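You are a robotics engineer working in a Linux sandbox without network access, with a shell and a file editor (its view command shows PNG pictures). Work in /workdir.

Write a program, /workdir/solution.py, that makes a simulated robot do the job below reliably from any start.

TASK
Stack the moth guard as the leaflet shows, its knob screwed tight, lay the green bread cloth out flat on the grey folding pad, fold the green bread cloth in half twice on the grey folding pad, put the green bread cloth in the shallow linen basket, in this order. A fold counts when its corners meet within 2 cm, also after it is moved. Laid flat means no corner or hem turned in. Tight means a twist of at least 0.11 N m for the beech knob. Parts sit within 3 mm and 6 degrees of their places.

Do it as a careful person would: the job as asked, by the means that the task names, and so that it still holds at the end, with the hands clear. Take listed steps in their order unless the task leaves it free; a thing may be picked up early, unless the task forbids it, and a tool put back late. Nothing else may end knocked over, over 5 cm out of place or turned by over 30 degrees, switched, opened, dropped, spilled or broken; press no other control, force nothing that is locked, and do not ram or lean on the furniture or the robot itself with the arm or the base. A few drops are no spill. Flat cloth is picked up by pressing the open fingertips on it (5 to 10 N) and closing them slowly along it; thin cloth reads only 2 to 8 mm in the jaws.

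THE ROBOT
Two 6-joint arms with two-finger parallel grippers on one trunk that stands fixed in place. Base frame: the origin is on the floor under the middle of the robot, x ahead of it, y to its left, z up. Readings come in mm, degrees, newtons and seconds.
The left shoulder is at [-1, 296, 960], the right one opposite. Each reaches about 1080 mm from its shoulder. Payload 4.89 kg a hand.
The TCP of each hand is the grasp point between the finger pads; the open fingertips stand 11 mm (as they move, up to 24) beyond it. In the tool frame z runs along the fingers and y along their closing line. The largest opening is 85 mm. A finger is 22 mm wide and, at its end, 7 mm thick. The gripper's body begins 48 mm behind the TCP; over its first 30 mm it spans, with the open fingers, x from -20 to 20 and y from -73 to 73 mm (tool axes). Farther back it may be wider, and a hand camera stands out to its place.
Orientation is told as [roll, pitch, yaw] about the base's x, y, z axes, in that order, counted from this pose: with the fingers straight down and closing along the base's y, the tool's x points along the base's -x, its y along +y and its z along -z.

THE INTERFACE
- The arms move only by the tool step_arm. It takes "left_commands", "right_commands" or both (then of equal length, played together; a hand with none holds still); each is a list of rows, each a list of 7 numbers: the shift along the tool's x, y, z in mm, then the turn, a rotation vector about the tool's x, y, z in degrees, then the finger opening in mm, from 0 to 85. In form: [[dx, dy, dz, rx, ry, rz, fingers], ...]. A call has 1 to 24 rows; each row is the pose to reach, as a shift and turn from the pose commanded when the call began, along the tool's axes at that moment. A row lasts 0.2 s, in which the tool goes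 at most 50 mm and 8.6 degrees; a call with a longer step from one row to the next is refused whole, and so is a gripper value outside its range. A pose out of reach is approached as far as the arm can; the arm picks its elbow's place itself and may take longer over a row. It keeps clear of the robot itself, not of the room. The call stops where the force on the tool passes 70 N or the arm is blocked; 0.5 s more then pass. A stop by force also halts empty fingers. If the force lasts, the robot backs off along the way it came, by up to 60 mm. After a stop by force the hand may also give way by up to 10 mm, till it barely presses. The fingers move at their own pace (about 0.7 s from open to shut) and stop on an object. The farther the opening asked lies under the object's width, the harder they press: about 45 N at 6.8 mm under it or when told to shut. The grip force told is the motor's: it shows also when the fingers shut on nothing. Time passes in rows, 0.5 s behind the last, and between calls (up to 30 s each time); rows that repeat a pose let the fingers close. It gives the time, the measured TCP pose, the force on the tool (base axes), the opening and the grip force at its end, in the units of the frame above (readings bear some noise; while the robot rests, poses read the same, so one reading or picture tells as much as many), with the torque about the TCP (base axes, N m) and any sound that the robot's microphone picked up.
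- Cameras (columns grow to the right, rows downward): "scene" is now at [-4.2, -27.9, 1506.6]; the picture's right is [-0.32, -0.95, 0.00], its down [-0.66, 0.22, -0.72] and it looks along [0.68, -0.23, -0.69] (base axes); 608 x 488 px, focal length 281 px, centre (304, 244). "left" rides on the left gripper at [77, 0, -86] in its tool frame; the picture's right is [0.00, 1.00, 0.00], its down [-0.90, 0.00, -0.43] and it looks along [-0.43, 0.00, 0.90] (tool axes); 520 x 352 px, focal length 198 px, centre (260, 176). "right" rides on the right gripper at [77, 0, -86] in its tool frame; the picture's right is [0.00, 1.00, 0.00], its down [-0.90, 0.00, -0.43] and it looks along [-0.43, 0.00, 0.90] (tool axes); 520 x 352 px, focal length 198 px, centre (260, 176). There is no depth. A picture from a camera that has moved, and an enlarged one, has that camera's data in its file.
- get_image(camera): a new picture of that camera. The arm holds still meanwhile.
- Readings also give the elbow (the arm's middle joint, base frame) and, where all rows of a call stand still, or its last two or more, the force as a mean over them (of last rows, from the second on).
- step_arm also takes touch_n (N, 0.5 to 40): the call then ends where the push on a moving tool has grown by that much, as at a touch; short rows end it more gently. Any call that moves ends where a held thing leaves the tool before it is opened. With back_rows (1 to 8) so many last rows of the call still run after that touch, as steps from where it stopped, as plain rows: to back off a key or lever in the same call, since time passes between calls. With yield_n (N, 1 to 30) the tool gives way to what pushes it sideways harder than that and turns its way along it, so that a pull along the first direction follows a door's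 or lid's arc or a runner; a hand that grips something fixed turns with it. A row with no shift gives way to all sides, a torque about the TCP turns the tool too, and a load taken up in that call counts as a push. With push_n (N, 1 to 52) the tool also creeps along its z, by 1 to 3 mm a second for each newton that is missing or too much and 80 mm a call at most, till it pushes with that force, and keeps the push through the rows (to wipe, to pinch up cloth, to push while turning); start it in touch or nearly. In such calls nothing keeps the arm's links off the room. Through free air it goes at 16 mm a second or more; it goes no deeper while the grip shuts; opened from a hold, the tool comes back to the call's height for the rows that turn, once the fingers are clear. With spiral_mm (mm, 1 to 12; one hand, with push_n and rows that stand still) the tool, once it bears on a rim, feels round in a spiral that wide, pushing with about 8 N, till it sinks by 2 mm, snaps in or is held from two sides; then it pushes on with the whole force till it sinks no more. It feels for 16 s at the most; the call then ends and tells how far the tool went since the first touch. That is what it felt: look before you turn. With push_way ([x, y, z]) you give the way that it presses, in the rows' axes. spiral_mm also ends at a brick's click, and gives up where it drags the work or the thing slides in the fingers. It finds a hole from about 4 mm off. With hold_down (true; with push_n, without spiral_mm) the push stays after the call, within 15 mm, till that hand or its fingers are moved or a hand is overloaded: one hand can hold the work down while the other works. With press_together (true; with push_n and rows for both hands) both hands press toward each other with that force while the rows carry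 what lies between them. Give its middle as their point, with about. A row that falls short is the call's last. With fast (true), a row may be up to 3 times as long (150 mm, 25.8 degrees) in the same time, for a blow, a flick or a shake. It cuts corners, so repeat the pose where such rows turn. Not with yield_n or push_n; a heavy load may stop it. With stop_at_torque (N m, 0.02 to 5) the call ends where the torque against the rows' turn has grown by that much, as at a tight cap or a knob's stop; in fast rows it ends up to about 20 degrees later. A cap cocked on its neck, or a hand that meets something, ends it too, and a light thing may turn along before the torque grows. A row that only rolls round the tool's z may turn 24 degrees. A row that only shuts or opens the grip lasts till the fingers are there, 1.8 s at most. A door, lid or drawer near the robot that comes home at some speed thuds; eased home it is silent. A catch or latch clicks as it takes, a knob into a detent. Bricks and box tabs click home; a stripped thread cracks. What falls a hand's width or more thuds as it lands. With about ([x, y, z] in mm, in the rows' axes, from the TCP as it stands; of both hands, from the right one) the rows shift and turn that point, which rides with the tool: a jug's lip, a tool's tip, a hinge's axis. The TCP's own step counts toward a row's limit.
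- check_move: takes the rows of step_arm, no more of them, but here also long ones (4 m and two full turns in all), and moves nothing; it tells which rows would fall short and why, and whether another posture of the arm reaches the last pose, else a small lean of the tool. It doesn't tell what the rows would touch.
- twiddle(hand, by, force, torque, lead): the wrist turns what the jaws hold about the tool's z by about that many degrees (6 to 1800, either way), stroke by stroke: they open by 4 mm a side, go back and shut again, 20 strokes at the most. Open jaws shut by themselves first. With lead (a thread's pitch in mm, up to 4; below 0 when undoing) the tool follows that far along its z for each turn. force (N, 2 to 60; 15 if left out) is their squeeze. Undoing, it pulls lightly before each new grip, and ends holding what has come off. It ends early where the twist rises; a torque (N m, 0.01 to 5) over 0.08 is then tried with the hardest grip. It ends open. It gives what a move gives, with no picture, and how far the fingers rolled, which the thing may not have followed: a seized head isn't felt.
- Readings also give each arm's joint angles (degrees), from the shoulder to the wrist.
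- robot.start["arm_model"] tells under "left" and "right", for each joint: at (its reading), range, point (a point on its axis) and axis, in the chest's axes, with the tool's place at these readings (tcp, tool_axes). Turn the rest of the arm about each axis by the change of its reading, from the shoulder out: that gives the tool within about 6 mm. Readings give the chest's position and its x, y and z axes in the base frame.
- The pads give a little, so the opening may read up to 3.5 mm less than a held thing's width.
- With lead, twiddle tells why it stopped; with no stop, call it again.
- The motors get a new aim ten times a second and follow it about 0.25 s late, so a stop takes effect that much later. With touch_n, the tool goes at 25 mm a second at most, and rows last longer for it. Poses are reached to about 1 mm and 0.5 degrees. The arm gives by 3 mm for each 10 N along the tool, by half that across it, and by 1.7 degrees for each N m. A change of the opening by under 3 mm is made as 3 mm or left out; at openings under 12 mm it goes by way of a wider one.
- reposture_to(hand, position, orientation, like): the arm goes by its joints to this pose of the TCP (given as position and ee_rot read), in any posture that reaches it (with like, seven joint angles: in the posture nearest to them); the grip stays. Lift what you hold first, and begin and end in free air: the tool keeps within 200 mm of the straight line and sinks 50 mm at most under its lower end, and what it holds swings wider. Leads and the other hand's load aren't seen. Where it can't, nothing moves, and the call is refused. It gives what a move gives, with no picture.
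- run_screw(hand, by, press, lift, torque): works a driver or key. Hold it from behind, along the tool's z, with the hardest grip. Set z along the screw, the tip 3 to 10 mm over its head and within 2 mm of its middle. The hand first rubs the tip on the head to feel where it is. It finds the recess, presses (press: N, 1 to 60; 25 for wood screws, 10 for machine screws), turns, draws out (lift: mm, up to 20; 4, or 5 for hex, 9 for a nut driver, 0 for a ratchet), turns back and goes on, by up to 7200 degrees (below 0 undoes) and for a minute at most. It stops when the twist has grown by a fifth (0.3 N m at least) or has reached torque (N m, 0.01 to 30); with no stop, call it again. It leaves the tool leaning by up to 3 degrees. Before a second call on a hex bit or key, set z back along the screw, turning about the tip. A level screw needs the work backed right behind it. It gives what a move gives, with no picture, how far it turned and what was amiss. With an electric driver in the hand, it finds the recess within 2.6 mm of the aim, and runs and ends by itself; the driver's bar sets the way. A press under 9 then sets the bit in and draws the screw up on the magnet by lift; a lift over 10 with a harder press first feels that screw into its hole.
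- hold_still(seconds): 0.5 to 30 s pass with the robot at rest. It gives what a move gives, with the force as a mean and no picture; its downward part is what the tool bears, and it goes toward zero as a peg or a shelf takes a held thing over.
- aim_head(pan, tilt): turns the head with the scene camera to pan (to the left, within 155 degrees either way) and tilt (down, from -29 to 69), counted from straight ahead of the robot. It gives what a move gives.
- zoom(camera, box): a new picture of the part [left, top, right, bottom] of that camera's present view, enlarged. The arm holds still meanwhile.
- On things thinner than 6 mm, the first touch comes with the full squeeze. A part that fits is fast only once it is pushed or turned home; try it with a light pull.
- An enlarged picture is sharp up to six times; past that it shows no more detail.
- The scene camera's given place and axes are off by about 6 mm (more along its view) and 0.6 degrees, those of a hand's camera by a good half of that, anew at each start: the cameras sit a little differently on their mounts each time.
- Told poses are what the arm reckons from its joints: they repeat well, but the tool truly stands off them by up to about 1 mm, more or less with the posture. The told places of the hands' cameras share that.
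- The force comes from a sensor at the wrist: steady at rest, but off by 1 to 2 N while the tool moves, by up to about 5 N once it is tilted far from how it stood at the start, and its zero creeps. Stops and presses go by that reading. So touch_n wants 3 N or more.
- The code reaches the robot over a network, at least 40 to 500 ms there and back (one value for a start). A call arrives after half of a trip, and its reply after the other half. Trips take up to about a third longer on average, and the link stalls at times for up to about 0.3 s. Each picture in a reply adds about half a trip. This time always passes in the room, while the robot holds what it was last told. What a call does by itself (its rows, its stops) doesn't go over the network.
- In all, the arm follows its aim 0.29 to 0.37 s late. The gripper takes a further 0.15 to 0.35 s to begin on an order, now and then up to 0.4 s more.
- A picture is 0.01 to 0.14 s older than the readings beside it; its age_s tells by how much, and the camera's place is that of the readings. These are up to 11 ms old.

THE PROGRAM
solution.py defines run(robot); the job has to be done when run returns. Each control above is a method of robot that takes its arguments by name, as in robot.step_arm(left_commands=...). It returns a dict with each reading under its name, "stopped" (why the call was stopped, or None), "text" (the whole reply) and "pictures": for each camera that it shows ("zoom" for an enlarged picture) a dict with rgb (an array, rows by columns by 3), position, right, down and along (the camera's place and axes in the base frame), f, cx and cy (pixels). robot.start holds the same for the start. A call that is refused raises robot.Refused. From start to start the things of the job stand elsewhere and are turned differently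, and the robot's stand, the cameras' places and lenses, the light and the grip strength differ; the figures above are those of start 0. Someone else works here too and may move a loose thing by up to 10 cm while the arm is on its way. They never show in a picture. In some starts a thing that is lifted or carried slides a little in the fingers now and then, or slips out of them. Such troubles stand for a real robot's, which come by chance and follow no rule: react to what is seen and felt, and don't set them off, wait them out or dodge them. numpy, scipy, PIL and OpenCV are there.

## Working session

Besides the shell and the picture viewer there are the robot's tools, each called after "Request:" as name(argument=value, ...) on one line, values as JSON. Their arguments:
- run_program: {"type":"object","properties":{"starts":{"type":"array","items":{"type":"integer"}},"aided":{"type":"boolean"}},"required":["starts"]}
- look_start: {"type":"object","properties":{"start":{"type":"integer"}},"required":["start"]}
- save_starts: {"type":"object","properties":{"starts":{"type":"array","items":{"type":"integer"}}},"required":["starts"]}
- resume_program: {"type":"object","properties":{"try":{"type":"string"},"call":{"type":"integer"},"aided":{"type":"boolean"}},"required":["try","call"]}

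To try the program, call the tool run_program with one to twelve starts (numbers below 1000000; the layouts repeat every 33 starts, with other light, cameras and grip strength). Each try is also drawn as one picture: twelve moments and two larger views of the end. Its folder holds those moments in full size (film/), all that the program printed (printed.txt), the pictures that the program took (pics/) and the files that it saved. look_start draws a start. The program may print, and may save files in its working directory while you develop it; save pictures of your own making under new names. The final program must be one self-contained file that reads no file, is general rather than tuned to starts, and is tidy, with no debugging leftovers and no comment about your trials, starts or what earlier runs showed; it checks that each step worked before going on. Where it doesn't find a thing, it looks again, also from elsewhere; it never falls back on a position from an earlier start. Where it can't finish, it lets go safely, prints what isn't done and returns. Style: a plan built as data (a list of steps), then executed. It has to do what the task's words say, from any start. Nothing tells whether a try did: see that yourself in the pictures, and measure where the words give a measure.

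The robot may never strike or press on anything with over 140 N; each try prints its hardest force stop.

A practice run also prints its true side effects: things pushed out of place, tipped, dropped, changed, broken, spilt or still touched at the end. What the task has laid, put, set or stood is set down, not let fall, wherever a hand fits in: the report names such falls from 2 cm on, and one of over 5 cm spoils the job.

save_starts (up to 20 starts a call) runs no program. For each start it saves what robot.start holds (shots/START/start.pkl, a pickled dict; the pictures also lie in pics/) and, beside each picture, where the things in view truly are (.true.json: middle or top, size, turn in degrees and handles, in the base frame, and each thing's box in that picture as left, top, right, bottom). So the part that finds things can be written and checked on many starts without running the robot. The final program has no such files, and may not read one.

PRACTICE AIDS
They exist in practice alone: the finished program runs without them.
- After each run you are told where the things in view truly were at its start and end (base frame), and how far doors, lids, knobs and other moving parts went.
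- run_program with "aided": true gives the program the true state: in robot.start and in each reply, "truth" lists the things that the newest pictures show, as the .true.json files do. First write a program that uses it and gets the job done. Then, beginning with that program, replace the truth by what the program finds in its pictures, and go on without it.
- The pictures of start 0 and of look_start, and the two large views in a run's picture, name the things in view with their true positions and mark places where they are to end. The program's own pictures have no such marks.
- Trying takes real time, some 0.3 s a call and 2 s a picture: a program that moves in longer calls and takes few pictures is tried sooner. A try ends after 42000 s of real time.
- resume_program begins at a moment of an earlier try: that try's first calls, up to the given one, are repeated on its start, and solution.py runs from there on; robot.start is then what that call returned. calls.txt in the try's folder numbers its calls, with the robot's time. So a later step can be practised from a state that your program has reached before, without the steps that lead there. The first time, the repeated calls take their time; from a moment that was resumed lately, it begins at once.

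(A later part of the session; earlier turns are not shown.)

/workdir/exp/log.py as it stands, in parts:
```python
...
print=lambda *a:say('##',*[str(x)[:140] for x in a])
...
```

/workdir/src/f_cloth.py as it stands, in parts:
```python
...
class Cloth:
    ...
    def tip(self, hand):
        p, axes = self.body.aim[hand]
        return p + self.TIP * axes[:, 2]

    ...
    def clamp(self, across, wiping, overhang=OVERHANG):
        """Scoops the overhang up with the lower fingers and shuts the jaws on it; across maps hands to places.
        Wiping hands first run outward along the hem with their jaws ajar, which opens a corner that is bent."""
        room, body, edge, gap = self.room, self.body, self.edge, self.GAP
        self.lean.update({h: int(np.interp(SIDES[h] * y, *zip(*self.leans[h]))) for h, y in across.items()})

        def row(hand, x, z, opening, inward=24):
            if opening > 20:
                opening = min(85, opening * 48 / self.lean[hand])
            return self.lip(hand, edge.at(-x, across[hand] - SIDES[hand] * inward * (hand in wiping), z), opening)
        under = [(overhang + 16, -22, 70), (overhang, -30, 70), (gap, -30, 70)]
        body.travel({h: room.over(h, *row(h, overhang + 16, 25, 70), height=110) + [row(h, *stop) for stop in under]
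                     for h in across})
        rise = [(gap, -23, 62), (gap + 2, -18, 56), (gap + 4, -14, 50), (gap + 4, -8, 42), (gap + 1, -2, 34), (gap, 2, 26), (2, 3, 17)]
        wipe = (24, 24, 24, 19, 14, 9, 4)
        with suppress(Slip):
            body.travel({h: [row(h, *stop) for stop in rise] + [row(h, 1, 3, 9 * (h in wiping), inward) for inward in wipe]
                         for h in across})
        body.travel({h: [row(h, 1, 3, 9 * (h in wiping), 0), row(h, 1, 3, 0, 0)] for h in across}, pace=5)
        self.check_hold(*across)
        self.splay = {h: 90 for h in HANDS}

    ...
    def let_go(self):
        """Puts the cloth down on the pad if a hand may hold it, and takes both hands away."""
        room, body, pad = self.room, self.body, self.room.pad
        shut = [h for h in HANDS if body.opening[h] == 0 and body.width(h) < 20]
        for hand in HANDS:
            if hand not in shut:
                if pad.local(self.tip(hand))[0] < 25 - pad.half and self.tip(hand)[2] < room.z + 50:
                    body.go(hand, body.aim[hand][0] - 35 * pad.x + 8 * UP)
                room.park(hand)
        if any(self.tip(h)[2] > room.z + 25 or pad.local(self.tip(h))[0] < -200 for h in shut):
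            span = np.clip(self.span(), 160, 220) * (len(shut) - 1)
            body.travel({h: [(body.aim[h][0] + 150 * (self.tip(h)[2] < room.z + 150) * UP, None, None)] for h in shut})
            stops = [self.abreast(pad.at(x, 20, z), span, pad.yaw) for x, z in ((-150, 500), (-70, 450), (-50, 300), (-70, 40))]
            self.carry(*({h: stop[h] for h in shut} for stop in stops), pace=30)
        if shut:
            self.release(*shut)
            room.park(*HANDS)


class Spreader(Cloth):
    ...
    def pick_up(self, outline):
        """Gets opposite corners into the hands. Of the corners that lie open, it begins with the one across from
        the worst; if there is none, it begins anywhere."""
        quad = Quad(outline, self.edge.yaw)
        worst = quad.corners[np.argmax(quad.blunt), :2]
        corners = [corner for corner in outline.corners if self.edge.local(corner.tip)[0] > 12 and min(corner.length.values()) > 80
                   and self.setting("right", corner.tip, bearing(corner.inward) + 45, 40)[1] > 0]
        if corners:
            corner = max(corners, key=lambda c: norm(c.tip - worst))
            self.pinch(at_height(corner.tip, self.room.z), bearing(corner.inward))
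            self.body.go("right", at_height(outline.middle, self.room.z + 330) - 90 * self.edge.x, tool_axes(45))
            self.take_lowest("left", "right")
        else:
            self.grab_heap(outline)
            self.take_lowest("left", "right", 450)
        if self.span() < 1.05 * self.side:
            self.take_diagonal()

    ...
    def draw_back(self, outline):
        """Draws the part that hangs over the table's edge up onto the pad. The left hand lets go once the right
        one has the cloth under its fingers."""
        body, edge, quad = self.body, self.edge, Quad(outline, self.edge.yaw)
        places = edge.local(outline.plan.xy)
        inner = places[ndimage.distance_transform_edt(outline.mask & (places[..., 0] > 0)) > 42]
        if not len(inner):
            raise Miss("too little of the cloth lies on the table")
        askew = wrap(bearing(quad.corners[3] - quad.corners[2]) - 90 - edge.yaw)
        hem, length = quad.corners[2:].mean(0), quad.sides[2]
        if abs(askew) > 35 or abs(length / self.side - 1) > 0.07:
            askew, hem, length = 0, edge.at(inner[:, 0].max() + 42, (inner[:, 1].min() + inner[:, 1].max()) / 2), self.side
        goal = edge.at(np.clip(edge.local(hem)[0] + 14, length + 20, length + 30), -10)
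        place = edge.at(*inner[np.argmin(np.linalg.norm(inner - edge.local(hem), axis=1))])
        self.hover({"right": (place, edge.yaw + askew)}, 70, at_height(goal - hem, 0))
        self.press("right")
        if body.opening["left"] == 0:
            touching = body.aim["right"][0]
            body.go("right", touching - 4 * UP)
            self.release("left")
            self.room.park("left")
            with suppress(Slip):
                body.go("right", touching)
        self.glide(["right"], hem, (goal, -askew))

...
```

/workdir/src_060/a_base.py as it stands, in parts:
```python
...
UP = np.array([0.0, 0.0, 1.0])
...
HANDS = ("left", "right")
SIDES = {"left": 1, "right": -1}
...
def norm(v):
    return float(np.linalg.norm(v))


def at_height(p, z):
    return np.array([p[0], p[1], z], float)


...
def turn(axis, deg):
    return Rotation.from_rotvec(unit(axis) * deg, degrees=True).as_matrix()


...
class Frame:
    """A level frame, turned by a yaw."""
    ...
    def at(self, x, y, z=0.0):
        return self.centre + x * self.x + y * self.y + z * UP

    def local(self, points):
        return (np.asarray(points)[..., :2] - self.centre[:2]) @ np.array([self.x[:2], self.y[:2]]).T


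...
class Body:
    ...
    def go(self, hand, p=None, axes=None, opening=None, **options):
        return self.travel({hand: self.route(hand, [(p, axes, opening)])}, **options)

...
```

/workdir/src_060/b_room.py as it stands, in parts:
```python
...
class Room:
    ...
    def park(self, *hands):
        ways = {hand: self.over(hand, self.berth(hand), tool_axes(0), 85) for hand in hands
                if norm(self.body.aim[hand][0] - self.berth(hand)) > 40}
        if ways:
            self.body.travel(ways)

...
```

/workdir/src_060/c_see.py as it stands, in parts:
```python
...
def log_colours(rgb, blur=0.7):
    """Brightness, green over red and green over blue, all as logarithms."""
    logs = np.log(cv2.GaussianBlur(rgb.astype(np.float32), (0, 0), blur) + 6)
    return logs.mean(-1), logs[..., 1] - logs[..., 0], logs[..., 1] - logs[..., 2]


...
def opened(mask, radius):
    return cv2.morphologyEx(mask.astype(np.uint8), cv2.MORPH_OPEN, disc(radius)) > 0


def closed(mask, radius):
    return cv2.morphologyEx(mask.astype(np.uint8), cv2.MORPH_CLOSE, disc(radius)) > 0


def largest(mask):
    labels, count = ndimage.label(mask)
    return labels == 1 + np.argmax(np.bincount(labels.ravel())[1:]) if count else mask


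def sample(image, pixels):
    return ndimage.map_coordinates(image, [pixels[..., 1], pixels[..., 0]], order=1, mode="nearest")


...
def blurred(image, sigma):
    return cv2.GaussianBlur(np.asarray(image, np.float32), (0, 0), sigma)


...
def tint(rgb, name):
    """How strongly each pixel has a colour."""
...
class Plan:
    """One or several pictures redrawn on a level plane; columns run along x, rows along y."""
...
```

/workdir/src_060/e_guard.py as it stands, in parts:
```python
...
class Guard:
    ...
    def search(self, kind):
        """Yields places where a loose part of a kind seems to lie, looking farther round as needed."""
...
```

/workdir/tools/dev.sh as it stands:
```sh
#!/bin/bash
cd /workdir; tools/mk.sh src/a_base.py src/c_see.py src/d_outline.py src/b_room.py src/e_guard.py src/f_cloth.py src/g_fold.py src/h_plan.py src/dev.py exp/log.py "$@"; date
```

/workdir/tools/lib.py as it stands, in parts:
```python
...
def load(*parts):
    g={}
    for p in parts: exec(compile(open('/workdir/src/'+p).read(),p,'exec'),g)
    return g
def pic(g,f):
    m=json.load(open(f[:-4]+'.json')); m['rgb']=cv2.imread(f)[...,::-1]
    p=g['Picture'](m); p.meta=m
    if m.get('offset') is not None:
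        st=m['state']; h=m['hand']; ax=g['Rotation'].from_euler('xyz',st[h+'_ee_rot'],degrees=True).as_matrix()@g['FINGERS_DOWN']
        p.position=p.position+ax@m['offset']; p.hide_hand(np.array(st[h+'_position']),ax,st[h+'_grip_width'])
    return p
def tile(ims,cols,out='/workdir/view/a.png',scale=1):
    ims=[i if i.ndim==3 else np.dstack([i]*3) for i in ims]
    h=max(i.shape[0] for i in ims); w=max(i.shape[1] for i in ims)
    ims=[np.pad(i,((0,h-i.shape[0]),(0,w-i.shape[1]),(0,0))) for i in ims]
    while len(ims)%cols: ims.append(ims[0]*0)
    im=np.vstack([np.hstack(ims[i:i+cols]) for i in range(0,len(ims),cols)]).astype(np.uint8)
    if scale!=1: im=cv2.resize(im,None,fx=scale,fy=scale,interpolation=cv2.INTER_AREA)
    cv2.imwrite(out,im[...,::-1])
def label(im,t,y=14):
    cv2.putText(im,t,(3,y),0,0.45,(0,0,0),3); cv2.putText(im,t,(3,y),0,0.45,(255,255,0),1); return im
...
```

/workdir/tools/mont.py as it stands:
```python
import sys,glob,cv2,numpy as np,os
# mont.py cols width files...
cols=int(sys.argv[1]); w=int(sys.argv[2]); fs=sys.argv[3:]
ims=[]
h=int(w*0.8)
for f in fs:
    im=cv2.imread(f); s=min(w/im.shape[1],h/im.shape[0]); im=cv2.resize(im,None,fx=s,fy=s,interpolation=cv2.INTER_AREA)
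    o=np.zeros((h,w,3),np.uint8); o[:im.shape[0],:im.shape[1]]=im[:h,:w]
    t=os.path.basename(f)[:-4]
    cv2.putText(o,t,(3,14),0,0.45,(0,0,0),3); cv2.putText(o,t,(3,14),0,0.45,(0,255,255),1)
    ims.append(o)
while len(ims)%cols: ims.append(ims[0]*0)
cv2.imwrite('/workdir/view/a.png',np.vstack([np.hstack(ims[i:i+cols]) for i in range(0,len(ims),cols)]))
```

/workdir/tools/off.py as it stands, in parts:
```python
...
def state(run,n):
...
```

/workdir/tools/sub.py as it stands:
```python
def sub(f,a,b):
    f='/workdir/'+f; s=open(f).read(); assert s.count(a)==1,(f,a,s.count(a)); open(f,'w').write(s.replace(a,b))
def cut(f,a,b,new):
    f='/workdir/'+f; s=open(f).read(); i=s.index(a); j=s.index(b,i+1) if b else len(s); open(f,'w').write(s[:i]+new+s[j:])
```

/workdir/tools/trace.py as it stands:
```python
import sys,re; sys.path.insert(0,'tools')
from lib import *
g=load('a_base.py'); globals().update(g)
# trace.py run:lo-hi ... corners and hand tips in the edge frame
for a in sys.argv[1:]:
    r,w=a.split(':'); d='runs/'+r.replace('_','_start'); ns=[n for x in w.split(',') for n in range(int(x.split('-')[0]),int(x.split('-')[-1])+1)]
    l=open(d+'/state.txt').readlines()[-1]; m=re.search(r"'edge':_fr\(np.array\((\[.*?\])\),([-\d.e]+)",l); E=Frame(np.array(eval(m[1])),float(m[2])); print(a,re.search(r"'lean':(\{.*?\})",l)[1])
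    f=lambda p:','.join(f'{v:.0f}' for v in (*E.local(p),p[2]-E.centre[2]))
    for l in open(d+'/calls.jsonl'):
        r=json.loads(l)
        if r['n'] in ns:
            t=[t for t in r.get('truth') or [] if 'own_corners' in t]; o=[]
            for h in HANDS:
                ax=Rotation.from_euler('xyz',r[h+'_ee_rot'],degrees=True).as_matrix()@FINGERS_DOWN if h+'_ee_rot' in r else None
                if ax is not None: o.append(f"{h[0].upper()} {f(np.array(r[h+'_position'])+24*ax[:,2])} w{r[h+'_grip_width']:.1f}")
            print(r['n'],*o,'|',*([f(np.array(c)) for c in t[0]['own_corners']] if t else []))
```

```bash
cd /workdir; sed -n '/|14[0-9]|/,/|175|/p' runs/062_start904/log.txt | cut -c1-200 | head -24; python3 tools/trace.py 062_904:146-163 | grep " L "; grep -E "edge|PAD" runs/062_start904/log.txt; rm -f view/a.png; python3 tools/mont.py 3 480 runs/062_start904/p15[3-9]*.png runs/062_start904/p14[5-9]*.png
```

```text
[1201|145|326s] str 301 l2/21 r1/18
[1203|146|326s] cover 316
[1316|157|355s] .SWEEP
[1335|159|360s] SHORT right hand out of reach, appro row 8 (row 8: the arm would meet the other arm; short by 7.0 mm and 0.0 degrees)
[1339|160|362s] SHORT right hand out of reach, appro row 1 (row 1: the arm would meet the other arm; short by 3.0 mm and 0.0 degrees)
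[1346|161|364s] SHORT left hand out of reach, approa row 2 (row 2: the arm would meet the other arm; short by 20.0 mm and 0.0 degrees)
[1346|161|364s] ## Could not lay the cloth out flat: a hand did not reach its place.
[1352|163|366s] SHORT left hand out of reach, approa row 1 (row 1: the arm would meet the other arm; short by 35.0 mm and 0.0 degrees)
[1361|165|369s] SHORT left hand out of reach, approa row 3 (row 3: the arm would meet the other arm; short by 28.0 mm and 0.0 degrees)
[1364|166|370s] SHORT left hand out of reach, approa row 1 (row 1: the arm would meet the other arm; short by 33.0 mm and 0.0 degrees)
[1370|170|375s] .SWEEP
[1380|173|381s] SHORT right hand out of reach, appro row 1 (row 1: the arm would meet the robot's body; short by 8.0 mm and 0.0 degrees)
[1380|173|381s] ## Could not lay the cloth out flat: a hand did not reach its place.
[1383|174|382s] SHORT left hand out of reach, approa row 1 (row 1: the arm would meet the other arm; short by 33.0 mm and 0.0 degrees)
[1387|175|383s] SHORT left hand out of reach, approa row 1 (row 1: the arm would meet the other arm; short by 33.0 mm and 0.0 degrees)
147 L 154,143,405 w1.6 R 152,-156,404 w2.0 | 160,-132,74 153,-155,426 146,156,424 107,170,160
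148 L 153,139,404 w1.6 R 152,-152,404 w2.0 | 155,-115,77 152,-151,426 141,147,423 100,103,166
149 L 154,136,404 w1.6 R 152,-149,404 w2.0 | 162,-111,79 152,-147,426 141,139,425 106,68,172
150 L 154,142,404 w1.6 R 152,-155,404 w2.0 | 151,-112,78 152,-154,426 141,150,423 105,117,165
151 L 173,137,277 w1.6 R 172,-151,277 w2.0 | 276,-124,1 172,-150,299 161,144,298 130,107,35
152 L -77,139,8 w2.0 R -75,-152,7 w2.0 | 256,-134,1 -75,-151,29 -83,139,32 123,124,1
153 L -77,139,8 w2.0 R -75,-152,107 w56.6 | 238,-140,1 -55,-126,-110 -83,139,32 123,124,1
154 L -78,139,8 w2.0 R 197,2,331 w85.0 | 238,-140,1 -53,-126,-111 -83,139,32 123,124,1
156 L -78,139,8 w2.0 R 234,4,358 w85.0 | 238,-140,1 -53,-125,-111 -83,139,32 123,124,1
158 L -78,139,8 w2.0 R 195,44,25 w70.6 | 238,-140,1 -53,-126,-111 -83,139,32 123,124,1
159 L -78,139,8 w2.0 R 195,44,2 w70.6 | 238,-140,1 -53,-125,-111 -83,139,32 123,124,1
160 L -78,139,8 w2.0 R 195,44,2 w70.6 | 238,-140,1 -53,-125,-111 -84,139,32 123,124,1
161 L -78,143,1 w55.4 R 195,43,3 w70.6 | 238,-139,1 -11,-141,-123 -46,191,-141 123,124,1
162 L -112,139,16 w56.6 R 195,45,3 w70.6 | 238,-139,1 -11,-141,-123 -27,190,-146 123,124,1
163 L -112,139,18 w56.6 R 194,45,3 w70.6 | 238,-139,1 -7,-141,-124 -27,193,-145 123,124,1
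[  43|21|34s] .PAD 6.00
[  65|34|63s] .edge [-234.3,0.1] -0.67 219.00 [48,48]
```

View /workdir/view/a.png

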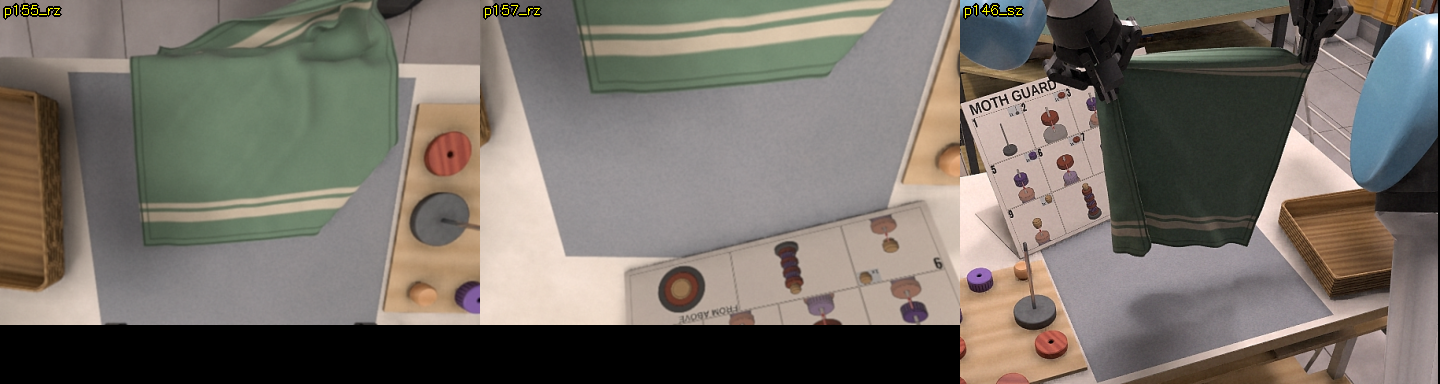

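```bash
cd /workdir; python3 - <<'E'
import json
for l in open('runs/062_start904/calls.jsonl'):
    r=json.loads(l)
    if (152<=r['n']<=185 or r['n'] in (232,343,346)) and 'left_position' in r:
        f=lambda v:','.join(f'{x:.0f}' for x in v)
        print(r['n'],*[f"{h[0].upper()} {f(r[h+'_position'])} r{f(r[h+'_ee_rot'])} j{f(r[h+'_joint angles'])} |" for h in ('left','right')],[k[0]+v[v.find('meet')+5:][:28] for k,v in r.items() if 'out of reach' in k])
E
grep -l "other arm" runs/0[456]*/log.txt | wc -l; for f in $(grep -l "other arm" runs/0[456]*/log.txt); do echo $f $(grep -c "other arm" $f) $(grep "other arm" $f | head -1 | cut -c1-32); done
```

```text
152 L 531,-222,769 r0,0,6 j44,55,0,65,119,90,50 | R 560,-512,768 r0,0,95 j-26,26,0,122,148,90,-121 | []
153 L 531,-222,769 r0,0,6 j44,55,0,65,119,90,50 | R 560,-512,868 r0,0,95 j-26,14,0,119,132,90,-121 | []
154 L 531,-223,770 r0,0,6 j44,55,0,65,119,90,50 | R 820,-333,1092 r0,8,6 j-3,46,0,31,69,91,-9 | []
156 L 531,-223,770 r0,0,6 j44,55,0,65,119,90,50 | R 849,-329,1119 r0,-12,6 j-4,35,0,51,98,88,-10 | []
158 L 531,-222,770 r0,0,6 j44,55,0,65,119,90,50 | R 795,-295,780 r0,-40,11 j-4,47,0,104,191,81,-11 | []
159 L 531,-222,770 r0,0,6 j44,55,0,65,119,90,50 | R 795,-295,758 r0,-40,11 j-4,50,0,104,193,81,-11 | ['rthe other arm; short by 7.0 ']
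160 L 531,-222,770 r0,0,6 j44,55,0,65,119,90,50 | R 795,-295,758 r0,-40,11 j-4,50,0,104,193,81,-11 | ['rthe other arm; short by 3.0 ']
161 L 530,-219,762 r1,1,6 j44,55,0,65,119,90,50 | R 796,-295,758 r0,-40,11 j-4,50,0,104,193,81,-11 | ['lthe other arm; short by 20.0']
162 L 496,-226,777 r0,1,6 j46,52,0,69,121,90,52 | R 795,-294,758 r-0,-40,11 j-4,50,0,104,193,81,-11 | []
163 L 496,-226,779 r0,0,6 j46,52,0,69,120,90,52 | R 795,-294,758 r-0,-40,11 j-4,50,0,104,193,81,-11 | ['lthe other arm; short by 35.0']
164 L 461,-229,787 r0,0,6 j48,49,0,73,122,90,54 | R 795,-294,758 r-0,-40,11 j-4,50,0,104,193,81,-11 | []
165 L 460,-230,864 r0,0,6 j48,44,0,70,114,90,54 | R 795,-294,758 r-0,-40,11 j-4,50,0,104,193,81,-11 | ['lthe other arm; short by 28.0']
166 L 460,-230,864 r0,0,6 j48,44,0,70,114,90,54 | R 795,-294,758 r-0,-40,11 j-4,50,0,104,193,81,-11 | ['lthe other arm; short by 33.0']
167 L 461,-230,864 r0,0,6 j48,44,0,70,114,90,54 | R 820,-332,1090 r-0,8,6 j-3,46,0,32,70,91,-9 | []
169 L 461,-230,864 r0,0,6 j48,44,0,70,114,90,54 | R 849,-329,1117 r-0,-12,6 j-4,35,0,52,98,88,-10 | []
171 L 461,-230,864 r0,0,6 j48,44,0,70,114,90,54 | R 800,-308,775 r-0,-0,11 j-2,48,0,77,126,90,-12 | []
172 L 461,-230,864 r0,0,6 j48,44,0,70,114,90,54 | R 800,-308,755 r-0,-0,11 j-2,50,0,78,128,90,-12 | []
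173 L 461,-230,864 r0,0,6 j48,44,0,70,114,90,54 | R 805,-310,755 r-0,-0,10 j-2,50,0,76,127,90,-12 | ["rthe robot's body; short by 8"]
174 L 461,-230,864 r0,0,6 j48,44,0,70,114,90,54 | R 805,-310,755 r0,-0,10 j-2,50,0,76,127,90,-12 | ['lthe other arm; short by 33.0']
175 L 461,-230,864 r0,0,6 j48,44,0,70,114,90,54 | R 805,-310,755 r0,-0,10 j-2,50,0,76,127,90,-12 | ['lthe other arm; short by 33.0']
176 L 461,-230,864 r0,0,6 j48,44,0,70,114,90,54 | R 805,-310,755 r-0,-0,10 j-2,50,0,76,127,90,-12 | ['lthe other arm; short by 33.0']
177 L 461,-230,864 r0,0,6 j48,44,0,70,114,90,54 | R 822,-332,1090 r0,8,6 j-3,46,0,30,69,91,-9 | []
179 L 461,-230,864 r0,0,6 j48,44,0,70,114,90,54 | R 851,-329,1118 r-0,-12,6 j-4,35,0,50,97,88,-10 | []
181 L 461,-230,864 r0,0,6 j48,44,0,70,114,90,54 | R 802,-308,775 r0,0,10 j-2,48,0,77,125,90,-12 | []
182 L 461,-230,864 r0,0,6 j48,44,0,70,114,90,54 | R 802,-308,755 r0,-0,10 j-2,50,0,77,127,90,-12 | ['rthe other arm; short by 7.0 ']
183 L 461,-230,864 r0,0,6 j48,44,0,70,114,90,54 | R 807,-310,755 r0,0,10 j-2,50,0,76,126,90,-12 | ["rthe robot's body; short by 8"]
184 L 461,-230,864 r0,0,6 j48,44,0,70,114,90,54 | R 807,-310,755 r0,0,10 j-2,50,0,76,126,90,-12 | ['lthe other arm; short by 33.0']
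185 L 461,-230,864 r0,0,6 j48,44,0,70,114,90,54 | R 807,-310,755 r0,0,10 j-2,50,0,76,126,90,-12 | ['lthe other arm; short by 33.0']
232 L 461,-230,864 r0,0,6 j48,44,0,70,114,90,54 | R 805,-311,755 r0,0,9 j-2,50,0,76,127,90,-11 | ['rthe other arm; short by 6.0 ']
343 L 461,-230,864 r0,0,6 j48,44,0,70,114,90,54 | R 806,-312,755 r0,-0,9 j-2,50,0,76,127,90,-11 | ['rthe other arm; short by 3.0 ']
346 L 461,-230,864 r0,0,6 j48,44,0,70,114,90,54 | R 806,-311,755 r0,-0,9 j-2,50,0,76,127,90,-11 | ['lthe other arm; short by 33.0']
7
runs/040_start672/log.txt 3 [ 627|187|369s] SHORT right hand
runs/041_start695/log.txt 1 [ 652|275|608s] SHORT left hand
runs/041_start702/log.txt 1 [ 242|93|200s] SHORT left hand o
runs/048_start761/log.txt 2 [ 336|135|274s] SHORT left hand
runs/057_start747/log.txt 2 [ 352|68|120s] SHORT left hand o
runs/059_start875/log.txt 6 [2579|389|998s] STOP step_arm st
runs/062_start904/log.txt 81 [1335|159|360s] SHORT right hand
```

```bash
cd /workdir; grep -E "other arm|##" runs/059_start875/log.txt runs/057_start747/log.txt | cut -c13-230; python3 tools/trace.py 059_875:384-391 | grep " L "; cat > tools/db.py <<'E'
import sys,re; sys.path.insert(0,'tools')
from lib import *
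g=load('a_base.py'); globals().update(g)
o=[]
for a in sys.argv[1:]:
  for d in sorted(glob.glob(f'runs/{a}_*')):
    l=open(d+'/state.txt').readlines()[-1]; m=re.search(r"'edge':_fr\(np.array\((\[.*?\])\),([-\d.e]+)",l)
    if not m: continue
    E=Frame(np.array(eval(m[1])),float(m[2])); R=[r for r in map(json.loads,open(d+'/calls.jsonl')) if 'left_position' in r]
    for r in R:
        L,P=E.local(r['left_position']),E.local(r['right_position'])
        if r['opt'].get('touch_n')==4 and L[0]<-50 and r['left_grip_width']<8 and abs(r['right_grip_width']-70)<3:
            o.append(f"{L[0]:.0f},{L[1]:.0f}/{P[0]:.0f},{P[1]:.0f} l{r['right_ee_rot'][1]:.0f} y{r['right_ee_rot'][2]-E.yaw:.0f}")
print(' | '.join(o))
E
python3 tools/db.py 060 062
```

```text
rt875/log.txt:[2579|389|998s] STOP step_arm stopped in row 3 (left hand): the arm was blocked (arm near the other arm); the commanded pose is now the measured one
rt875/log.txt:[2579|389|998s] ## Could not lay the cloth out flat: stopped in row 3 (left hand): the arm was blocked (arm near the other arm); the commanded pose is now the 
rt875/log.txt:[2587|391|1002s] SHORT left hand out of reach, approa row 5 (row 5: the arm would meet the other arm; short by 29.0 mm and 0.0 degrees)
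rt875/log.txt:[2591|392|1004s] SHORT left hand out of reach, approa row 1 (row 1: the arm would meet the other arm; short by 30.0 mm and 0.0 degrees)
rt875/log.txt:[2594|393|1005s] SHORT left hand out of reach, approa row 1 (row 1: the arm would meet the other arm; short by 30.0 mm and 0.0 degrees)
rt875/log.txt:[2598|394|1006s] SHORT right hand out of reach, appro row 2 (row 2: the arm would meet the other arm; short by 22.0 mm and 0.0 degrees)
rt875/log.txt:[2598|394|1006s] ## Could not lay the cloth out flat: a hand did not reach its place.
rt875/log.txt:[4694|682|1755s] ## Could not lay the cloth out flat: the cloth does not come to lie flat.
rt747/log.txt:[ 352|68|120s] SHORT left hand out of reach, approa row 15 (row 15: the arm would meet the other arm; short by 5.0 mm and 0.0 degrees)
rt747/log.txt:[ 364|69|121s] SHORT left hand out of reach, approa row 1 (row 1: the arm would meet the other arm; short by 40.0 mm and 3.0 degrees)
384 L -77,132,8 w1.3 R 242,-5,364 w85.1 | 111,204,1 -82,131,57 13,-123,-118 233,-123,1
386 L -77,132,8 w1.3 R 177,52,22 w70.4 | 111,204,1 -81,131,56 12,-123,-118 233,-123,1
387 L -77,132,8 w1.3 R 178,52,0 w70.4 | 111,204,1 -81,132,57 13,-123,-118 233,-123,1
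388 L -77,132,8 w1.3 R 178,52,0 w70.7 | 111,204,1 -82,132,57 13,-123,-118 233,-123,1
389 L -78,132,10 w56.0 R 178,52,0 w70.4 | 113,210,1 -28,168,-166 3,-167,-122 232,-122,1
390 L -113,133,17 w56.0 R 178,52,0 w70.4 | 113,209,1 -6,172,-165 17,-162,-122 232,-122,1
391 L -112,132,171 w56.0 R 178,52,0 w70.4 | 113,209,1 -12,171,-165 15,-161,-123 232,-122,1
-76,147/158,5 l-8 y-0 | -76,130/190,11 l-8 y0 | -76,131/214,-24 l-40 y-3 | -76,143/203,2 l0 y-2 | -76,141/225,-18 l-16 y-2 | -77,157/215,2 l-8 y0 | -75,145/211,-17 l-8 y0 | -75,128/227,-26 l-8 y-0 | -75,126/221,-13 l-0 y-1 | -97,158/212,-18 l-16 y-3 | -79,154/170,27 l-8 y1 | -95,162/207,-12 l-16 y-5 | -75,156/201,12 l-8 y1 | -81,140/168,4 l0 y-1 | -76,135/222,4 l-24 y-0 | -76,148/217,7 l-16 y0 | -76,149/216,-1 l-16 y1 | -97,162/204,-10 l-16 y-5 | -75,135/196,15 l-40 y8 | -74,144/204,3 l-0 y4 | -74,137/215,-2 l-0 y1 | -75,144/200,9 l-0 y7 | -76,145/211,-2 l0 y1 | -81,161/207,-9 l8 y-1 | -75,145/189,4 l-16 y5 | -74,135/154,49 l-0 y3 | -74,150/201,-11 l-0 y-0 | -78,139/179,43 l-40 y6 | -75,147/188,15 l0 y2 | -79,131/204,-14 l0 y0 | -76,150/213,-16 l-24 y-5 | -98,144/207,21 l-0 y1 | -76,126/196,-30 l-0 y-0 | -74,132/196,7 l0 y2 | -77,141/189,26 l0 y2 | -76,151/188,29 l0 y3 | -75,137/213,-1 l-24 y-0 | -96,162/192,-16 l-40 y-5 | -74,144/191,10 l-0 y2 | -97,162/193,-16 l-40 y-5 | -96,115/141,4 l0 y0 | -98,159/200,-2 l-0 y-6 | -79,131/200,-11 l-0 y-0 | -91,153/152,22 l-32 y6 | -95,161/190,-12 l8 y-5 | -74,136/230,-18 l-8 y-2 | -76,147/196,3 l-0 y3
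```

```bash
cd /workdir; python3 - <<'E'
import sys; sys.path.insert(0,'tools')
from sub import sub
f='src/f_cloth.py'
sub(f,'''        for hand in HANDS:
            if hand not in shut:
                if pad.local(self.tip(hand))[0] < 25 - pad.half and self.tip(hand)[2] < room.z + 50:
                    body.go(hand, body.aim[hand][0] - 35 * pad.x + 8 * UP)
                room.park(hand)
''','''        empty = [h for h in HANDS if h not in shut]
        for hand in empty:
            if pad.local(self.tip(hand))[0] < 25 - pad.half and self.tip(hand)[2] < room.z + 50:
                body.go(hand, body.aim[hand][0] - 35 * pad.x + 25 * SIDES[hand] * pad.y + 8 * UP)
        for hand in 2 * empty:
            with suppress(Miss):
                room.park(hand)
''')
sub(f,'''"""Puts the cloth down on the pad if a hand may hold it, and takes both hands away."""''','''"""Puts the cloth down on the pad if a hand may hold it, and takes both hands away.
        An arm that the other one blocks gets a second turn."""''')
sub(f,'''        place = edge.at(*inner[np.argmin(np.linalg.norm(inner - edge.local(hem), axis=1))])
''','''        beside_left = np.minimum(edge.local(hem), [math.inf, edge.local(self.tip("left"))[1] - 135])
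        place = edge.at(*inner[np.argmin(np.linalg.norm(inner - beside_left, axis=1))])
''')
sub(f,'''        rise = [(gap, -23, 62), (gap + 2, -18, 56), (gap + 4, -14, 50), (gap + 4, -8, 42), (gap + 1, -2, 34), (gap, 2, 26), (2, 3, 17)]
''','''        rise = [(gap, -23, 62), (gap + 2, -18, 56), (gap + 4, -14, 50), (gap + 4, -8, 42), (gap + 1, -2, 34),
                (gap, 2, 26), (2, 3, 17)]
''')
sub(f,'''        corners = [corner for corner in outline.corners if self.edge.local(corner.tip)[0] > 12 and min(corner.length.values()) > 80
''','''        corners = [corner for corner in outline.corners
                   if self.edge.local(corner.tip)[0] > 12 and min(corner.length.values()) > 80
''')
E
rm -f view/a.png; fs=""; for k in 1 2; do for s in 914 977 918 905; do n=$(grep CLOSE$k runs/062_start$s/log.txt | cut -d'|' -f2); fs="$fs runs/062_start$s/p${n}_rz.png"; done; done; python3 tools/mont.py 4 380 $fs
```

```text
(no output)
```

View /workdir/view/a.png

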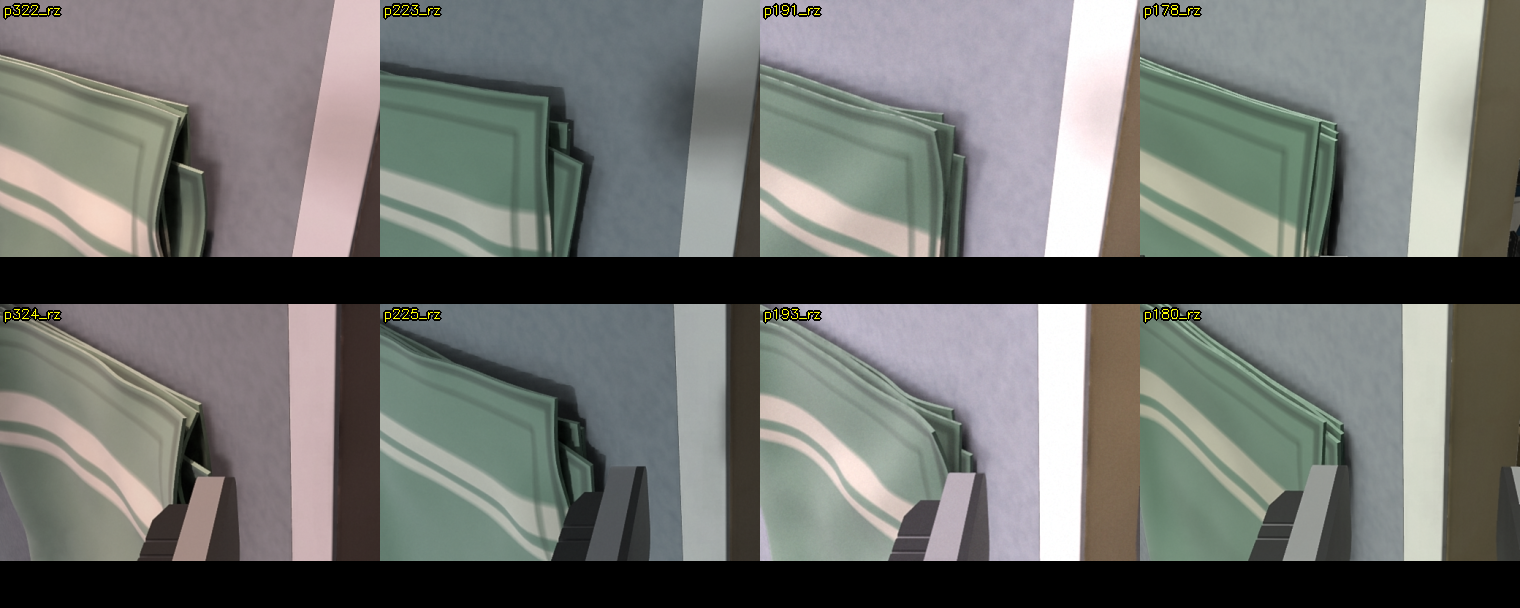

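```bash
cd /workdir; cat > exp/tips.py <<'E'
def corner_spread(picture, corner):
    """How far apart the tips of the layers lie that show round a corner of the folded cloth."""
    plan = Plan(picture, corner, 34, 0.25)
    green = blurred(tint(plan.rgb, "green"), 1.5)
    plain, full = np.percentile(green[plan.seen], (15, 92))
    cloth = ndimage.binary_fill_holes(largest(closed(opened(plan.seen & (green > (plain + full) / 2), 1), 3)))
    rim = max(cv2.findContours(cloth.astype(np.uint8), cv2.RETR_EXTERNAL, cv2.CHAIN_APPROX_NONE)[0], key=len)[:, 0]
    share = sample(blurred(cloth.astype(np.float32), 7), rim)
    light = log_colours(plan.rgb)[0]
    foreign = np.pad(~plan.seen | ~cloth & (light > np.median(light[plan.seen & ~cloth]) + 0.2), 1, constant_values=True)
    clear = sample(ndimage.distance_transform_edt(~foreign), rim + 1) > 12
    tips = rim[clear & (share < 0.37) & (share == ndimage.minimum_filter1d(share, 21, mode="wrap"))]
    DBG[:] = plan, rim, tips, share
    return 0.25 * max((norm(a - b) for a in tips for b in tips), default=0)
DBG=[]
E
cat > tools/tips.py <<'E'
import sys,re; sys.path.insert(0,'tools')
from lib import *
g=load('a_base.py','c_see.py','d_outline.py','../exp/tips.py'); globals().update(g)
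ims=[]
for a in sys.argv[1:]:
  for d in sorted(glob.glob(f'runs/{a}_*')):
    for l in open(d+'/log.txt'):
        if 'CLOSE1' in l:
            p=pic(g,f"{d}/p{int(l.split('|')[1]):03d}_rz.png"); c=np.array([t for t in p.meta['truth'] if 'own_corners' in t][0]['own_corners'])
            e=corner_spread(p,at_height(c.mean(0),c[:,2].min()+2)); plan,rim,tips,share=g['DBG']; im=plan.rgb.copy()
            for q in rim[::4]: cv2.circle(im,tuple(map(int,q)),0,(255,0,0),-1)
            for q in tips: cv2.circle(im,tuple(map(int,q)),6,(255,255,0),1)
            t=np.linalg.norm(c[:,None]-c,axis=-1).max(); ims.append(label(im,f'{d[-3:]} {e:.0f} true {t:.0f}'))
tile(ims,5)
E
sed -n 1,75p src/c_see.py; rm -f view/a.png; python3 tools/tips.py 062
```

```text
# ---------------------------------------------------------------- seeing

PAD_EDGE_BIAS = np.array([-0.3, 0.0, -1.4])


def log_colours(rgb, blur=0.7):
    """Brightness, green over red and green over blue, all as logarithms."""
    logs = np.log(cv2.GaussianBlur(rgb.astype(np.float32), (0, 0), blur) + 6)
    return logs.mean(-1), logs[..., 1] - logs[..., 0], logs[..., 1] - logs[..., 2]


def disc(radius):
    return cv2.getStructuringElement(cv2.MORPH_ELLIPSE, (2 * int(radius) + 1,) * 2)


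def opened(mask, radius):
    return cv2.morphologyEx(mask.astype(np.uint8), cv2.MORPH_OPEN, disc(radius)) > 0


def closed(mask, radius):
    return cv2.morphologyEx(mask.astype(np.uint8), cv2.MORPH_CLOSE, disc(radius)) > 0


def largest(mask):
    labels, count = ndimage.label(mask)
    return labels == 1 + np.argmax(np.bincount(labels.ravel())[1:]) if count else mask


def sample(image, pixels):
    return ndimage.map_coordinates(image, [pixels[..., 1], pixels[..., 0]], order=1, mode="nearest")


def left_of(v):
    return np.stack([-v[..., 1], v[..., 0]], -1)


def blurred(image, sigma):
    return cv2.GaussianBlur(np.asarray(image, np.float32), (0, 0), sigma)


def slopes(image, sigma):
    """The steps of an image along its columns and rows, scaled so that an edge gives its height."""
    down, across = np.gradient(blurred(image, sigma))
    return 2.5 * sigma * across, 2.5 * sigma * down


def tint(rgb, name):
    """How strongly each pixel has a colour."""
    light, over_red, over_blue = log_colours(rgb)
    return {"red": -over_red + 0.6 * np.minimum(over_blue, 0), "purple": -over_blue - 0.4 * np.maximum(over_red, 0),
            "yellow": over_blue - over_red / 2, "brown": over_blue / 2 - over_red, "grey": 2 * over_red - over_blue - light,
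            "green": np.minimum(over_red + 0.45 * over_blue, 2 * over_blue + 0.45 * over_red + 0.1),
            "slate": -np.log(blurred(rgb.max(-1), 0.7) + 6)}[name]


class Plan:
    """One or several pictures redrawn on a level plane; columns run along x, rows along y."""

    def __init__(self, pictures, centre, half, cell=1.0):
        self.origin, self.z, self.cell = np.array(centre[:2], float) - half, centre[2], cell
        steps = np.arange(0, 2 * half + cell / 2, cell)
        self.xy = np.stack(np.meshgrid(steps, steps), -1) + self.origin
        colours, weights = [], []
        for picture in pictures if isinstance(pictures, list) else [pictures]:
            pixels = picture.pixel(np.dstack([self.xy, np.full(self.xy.shape[:2], self.z)])).astype(np.float32)
            coarse = 0.4 * cell * picture.f / norm(picture.position - centre)
            rgb = cv2.GaussianBlur(picture.rgb, (0, 0), coarse) if coarse > 0.6 else picture.rgb
            depth = cv2.distanceTransform(np.pad(picture.free, 1).astype(np.uint8), cv2.DIST_L2, 3)[1:-1, 1:-1]
            colours.append(cv2.remap(rgb, pixels, None, cv2.INTER_CUBIC, borderMode=cv2.BORDER_REPLICATE))
            weights.append(cv2.remap(depth, pixels, None, cv2.INTER_NEAREST)[..., None].astype(float) ** 8 + 1e-3)
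        self.rgb = np.rint(sum(c * w for c, w in zip(colours, weights)) / sum(weights)).astype(np.uint8)
        self.seen = sum(weights)[..., 0] > 0.1
```

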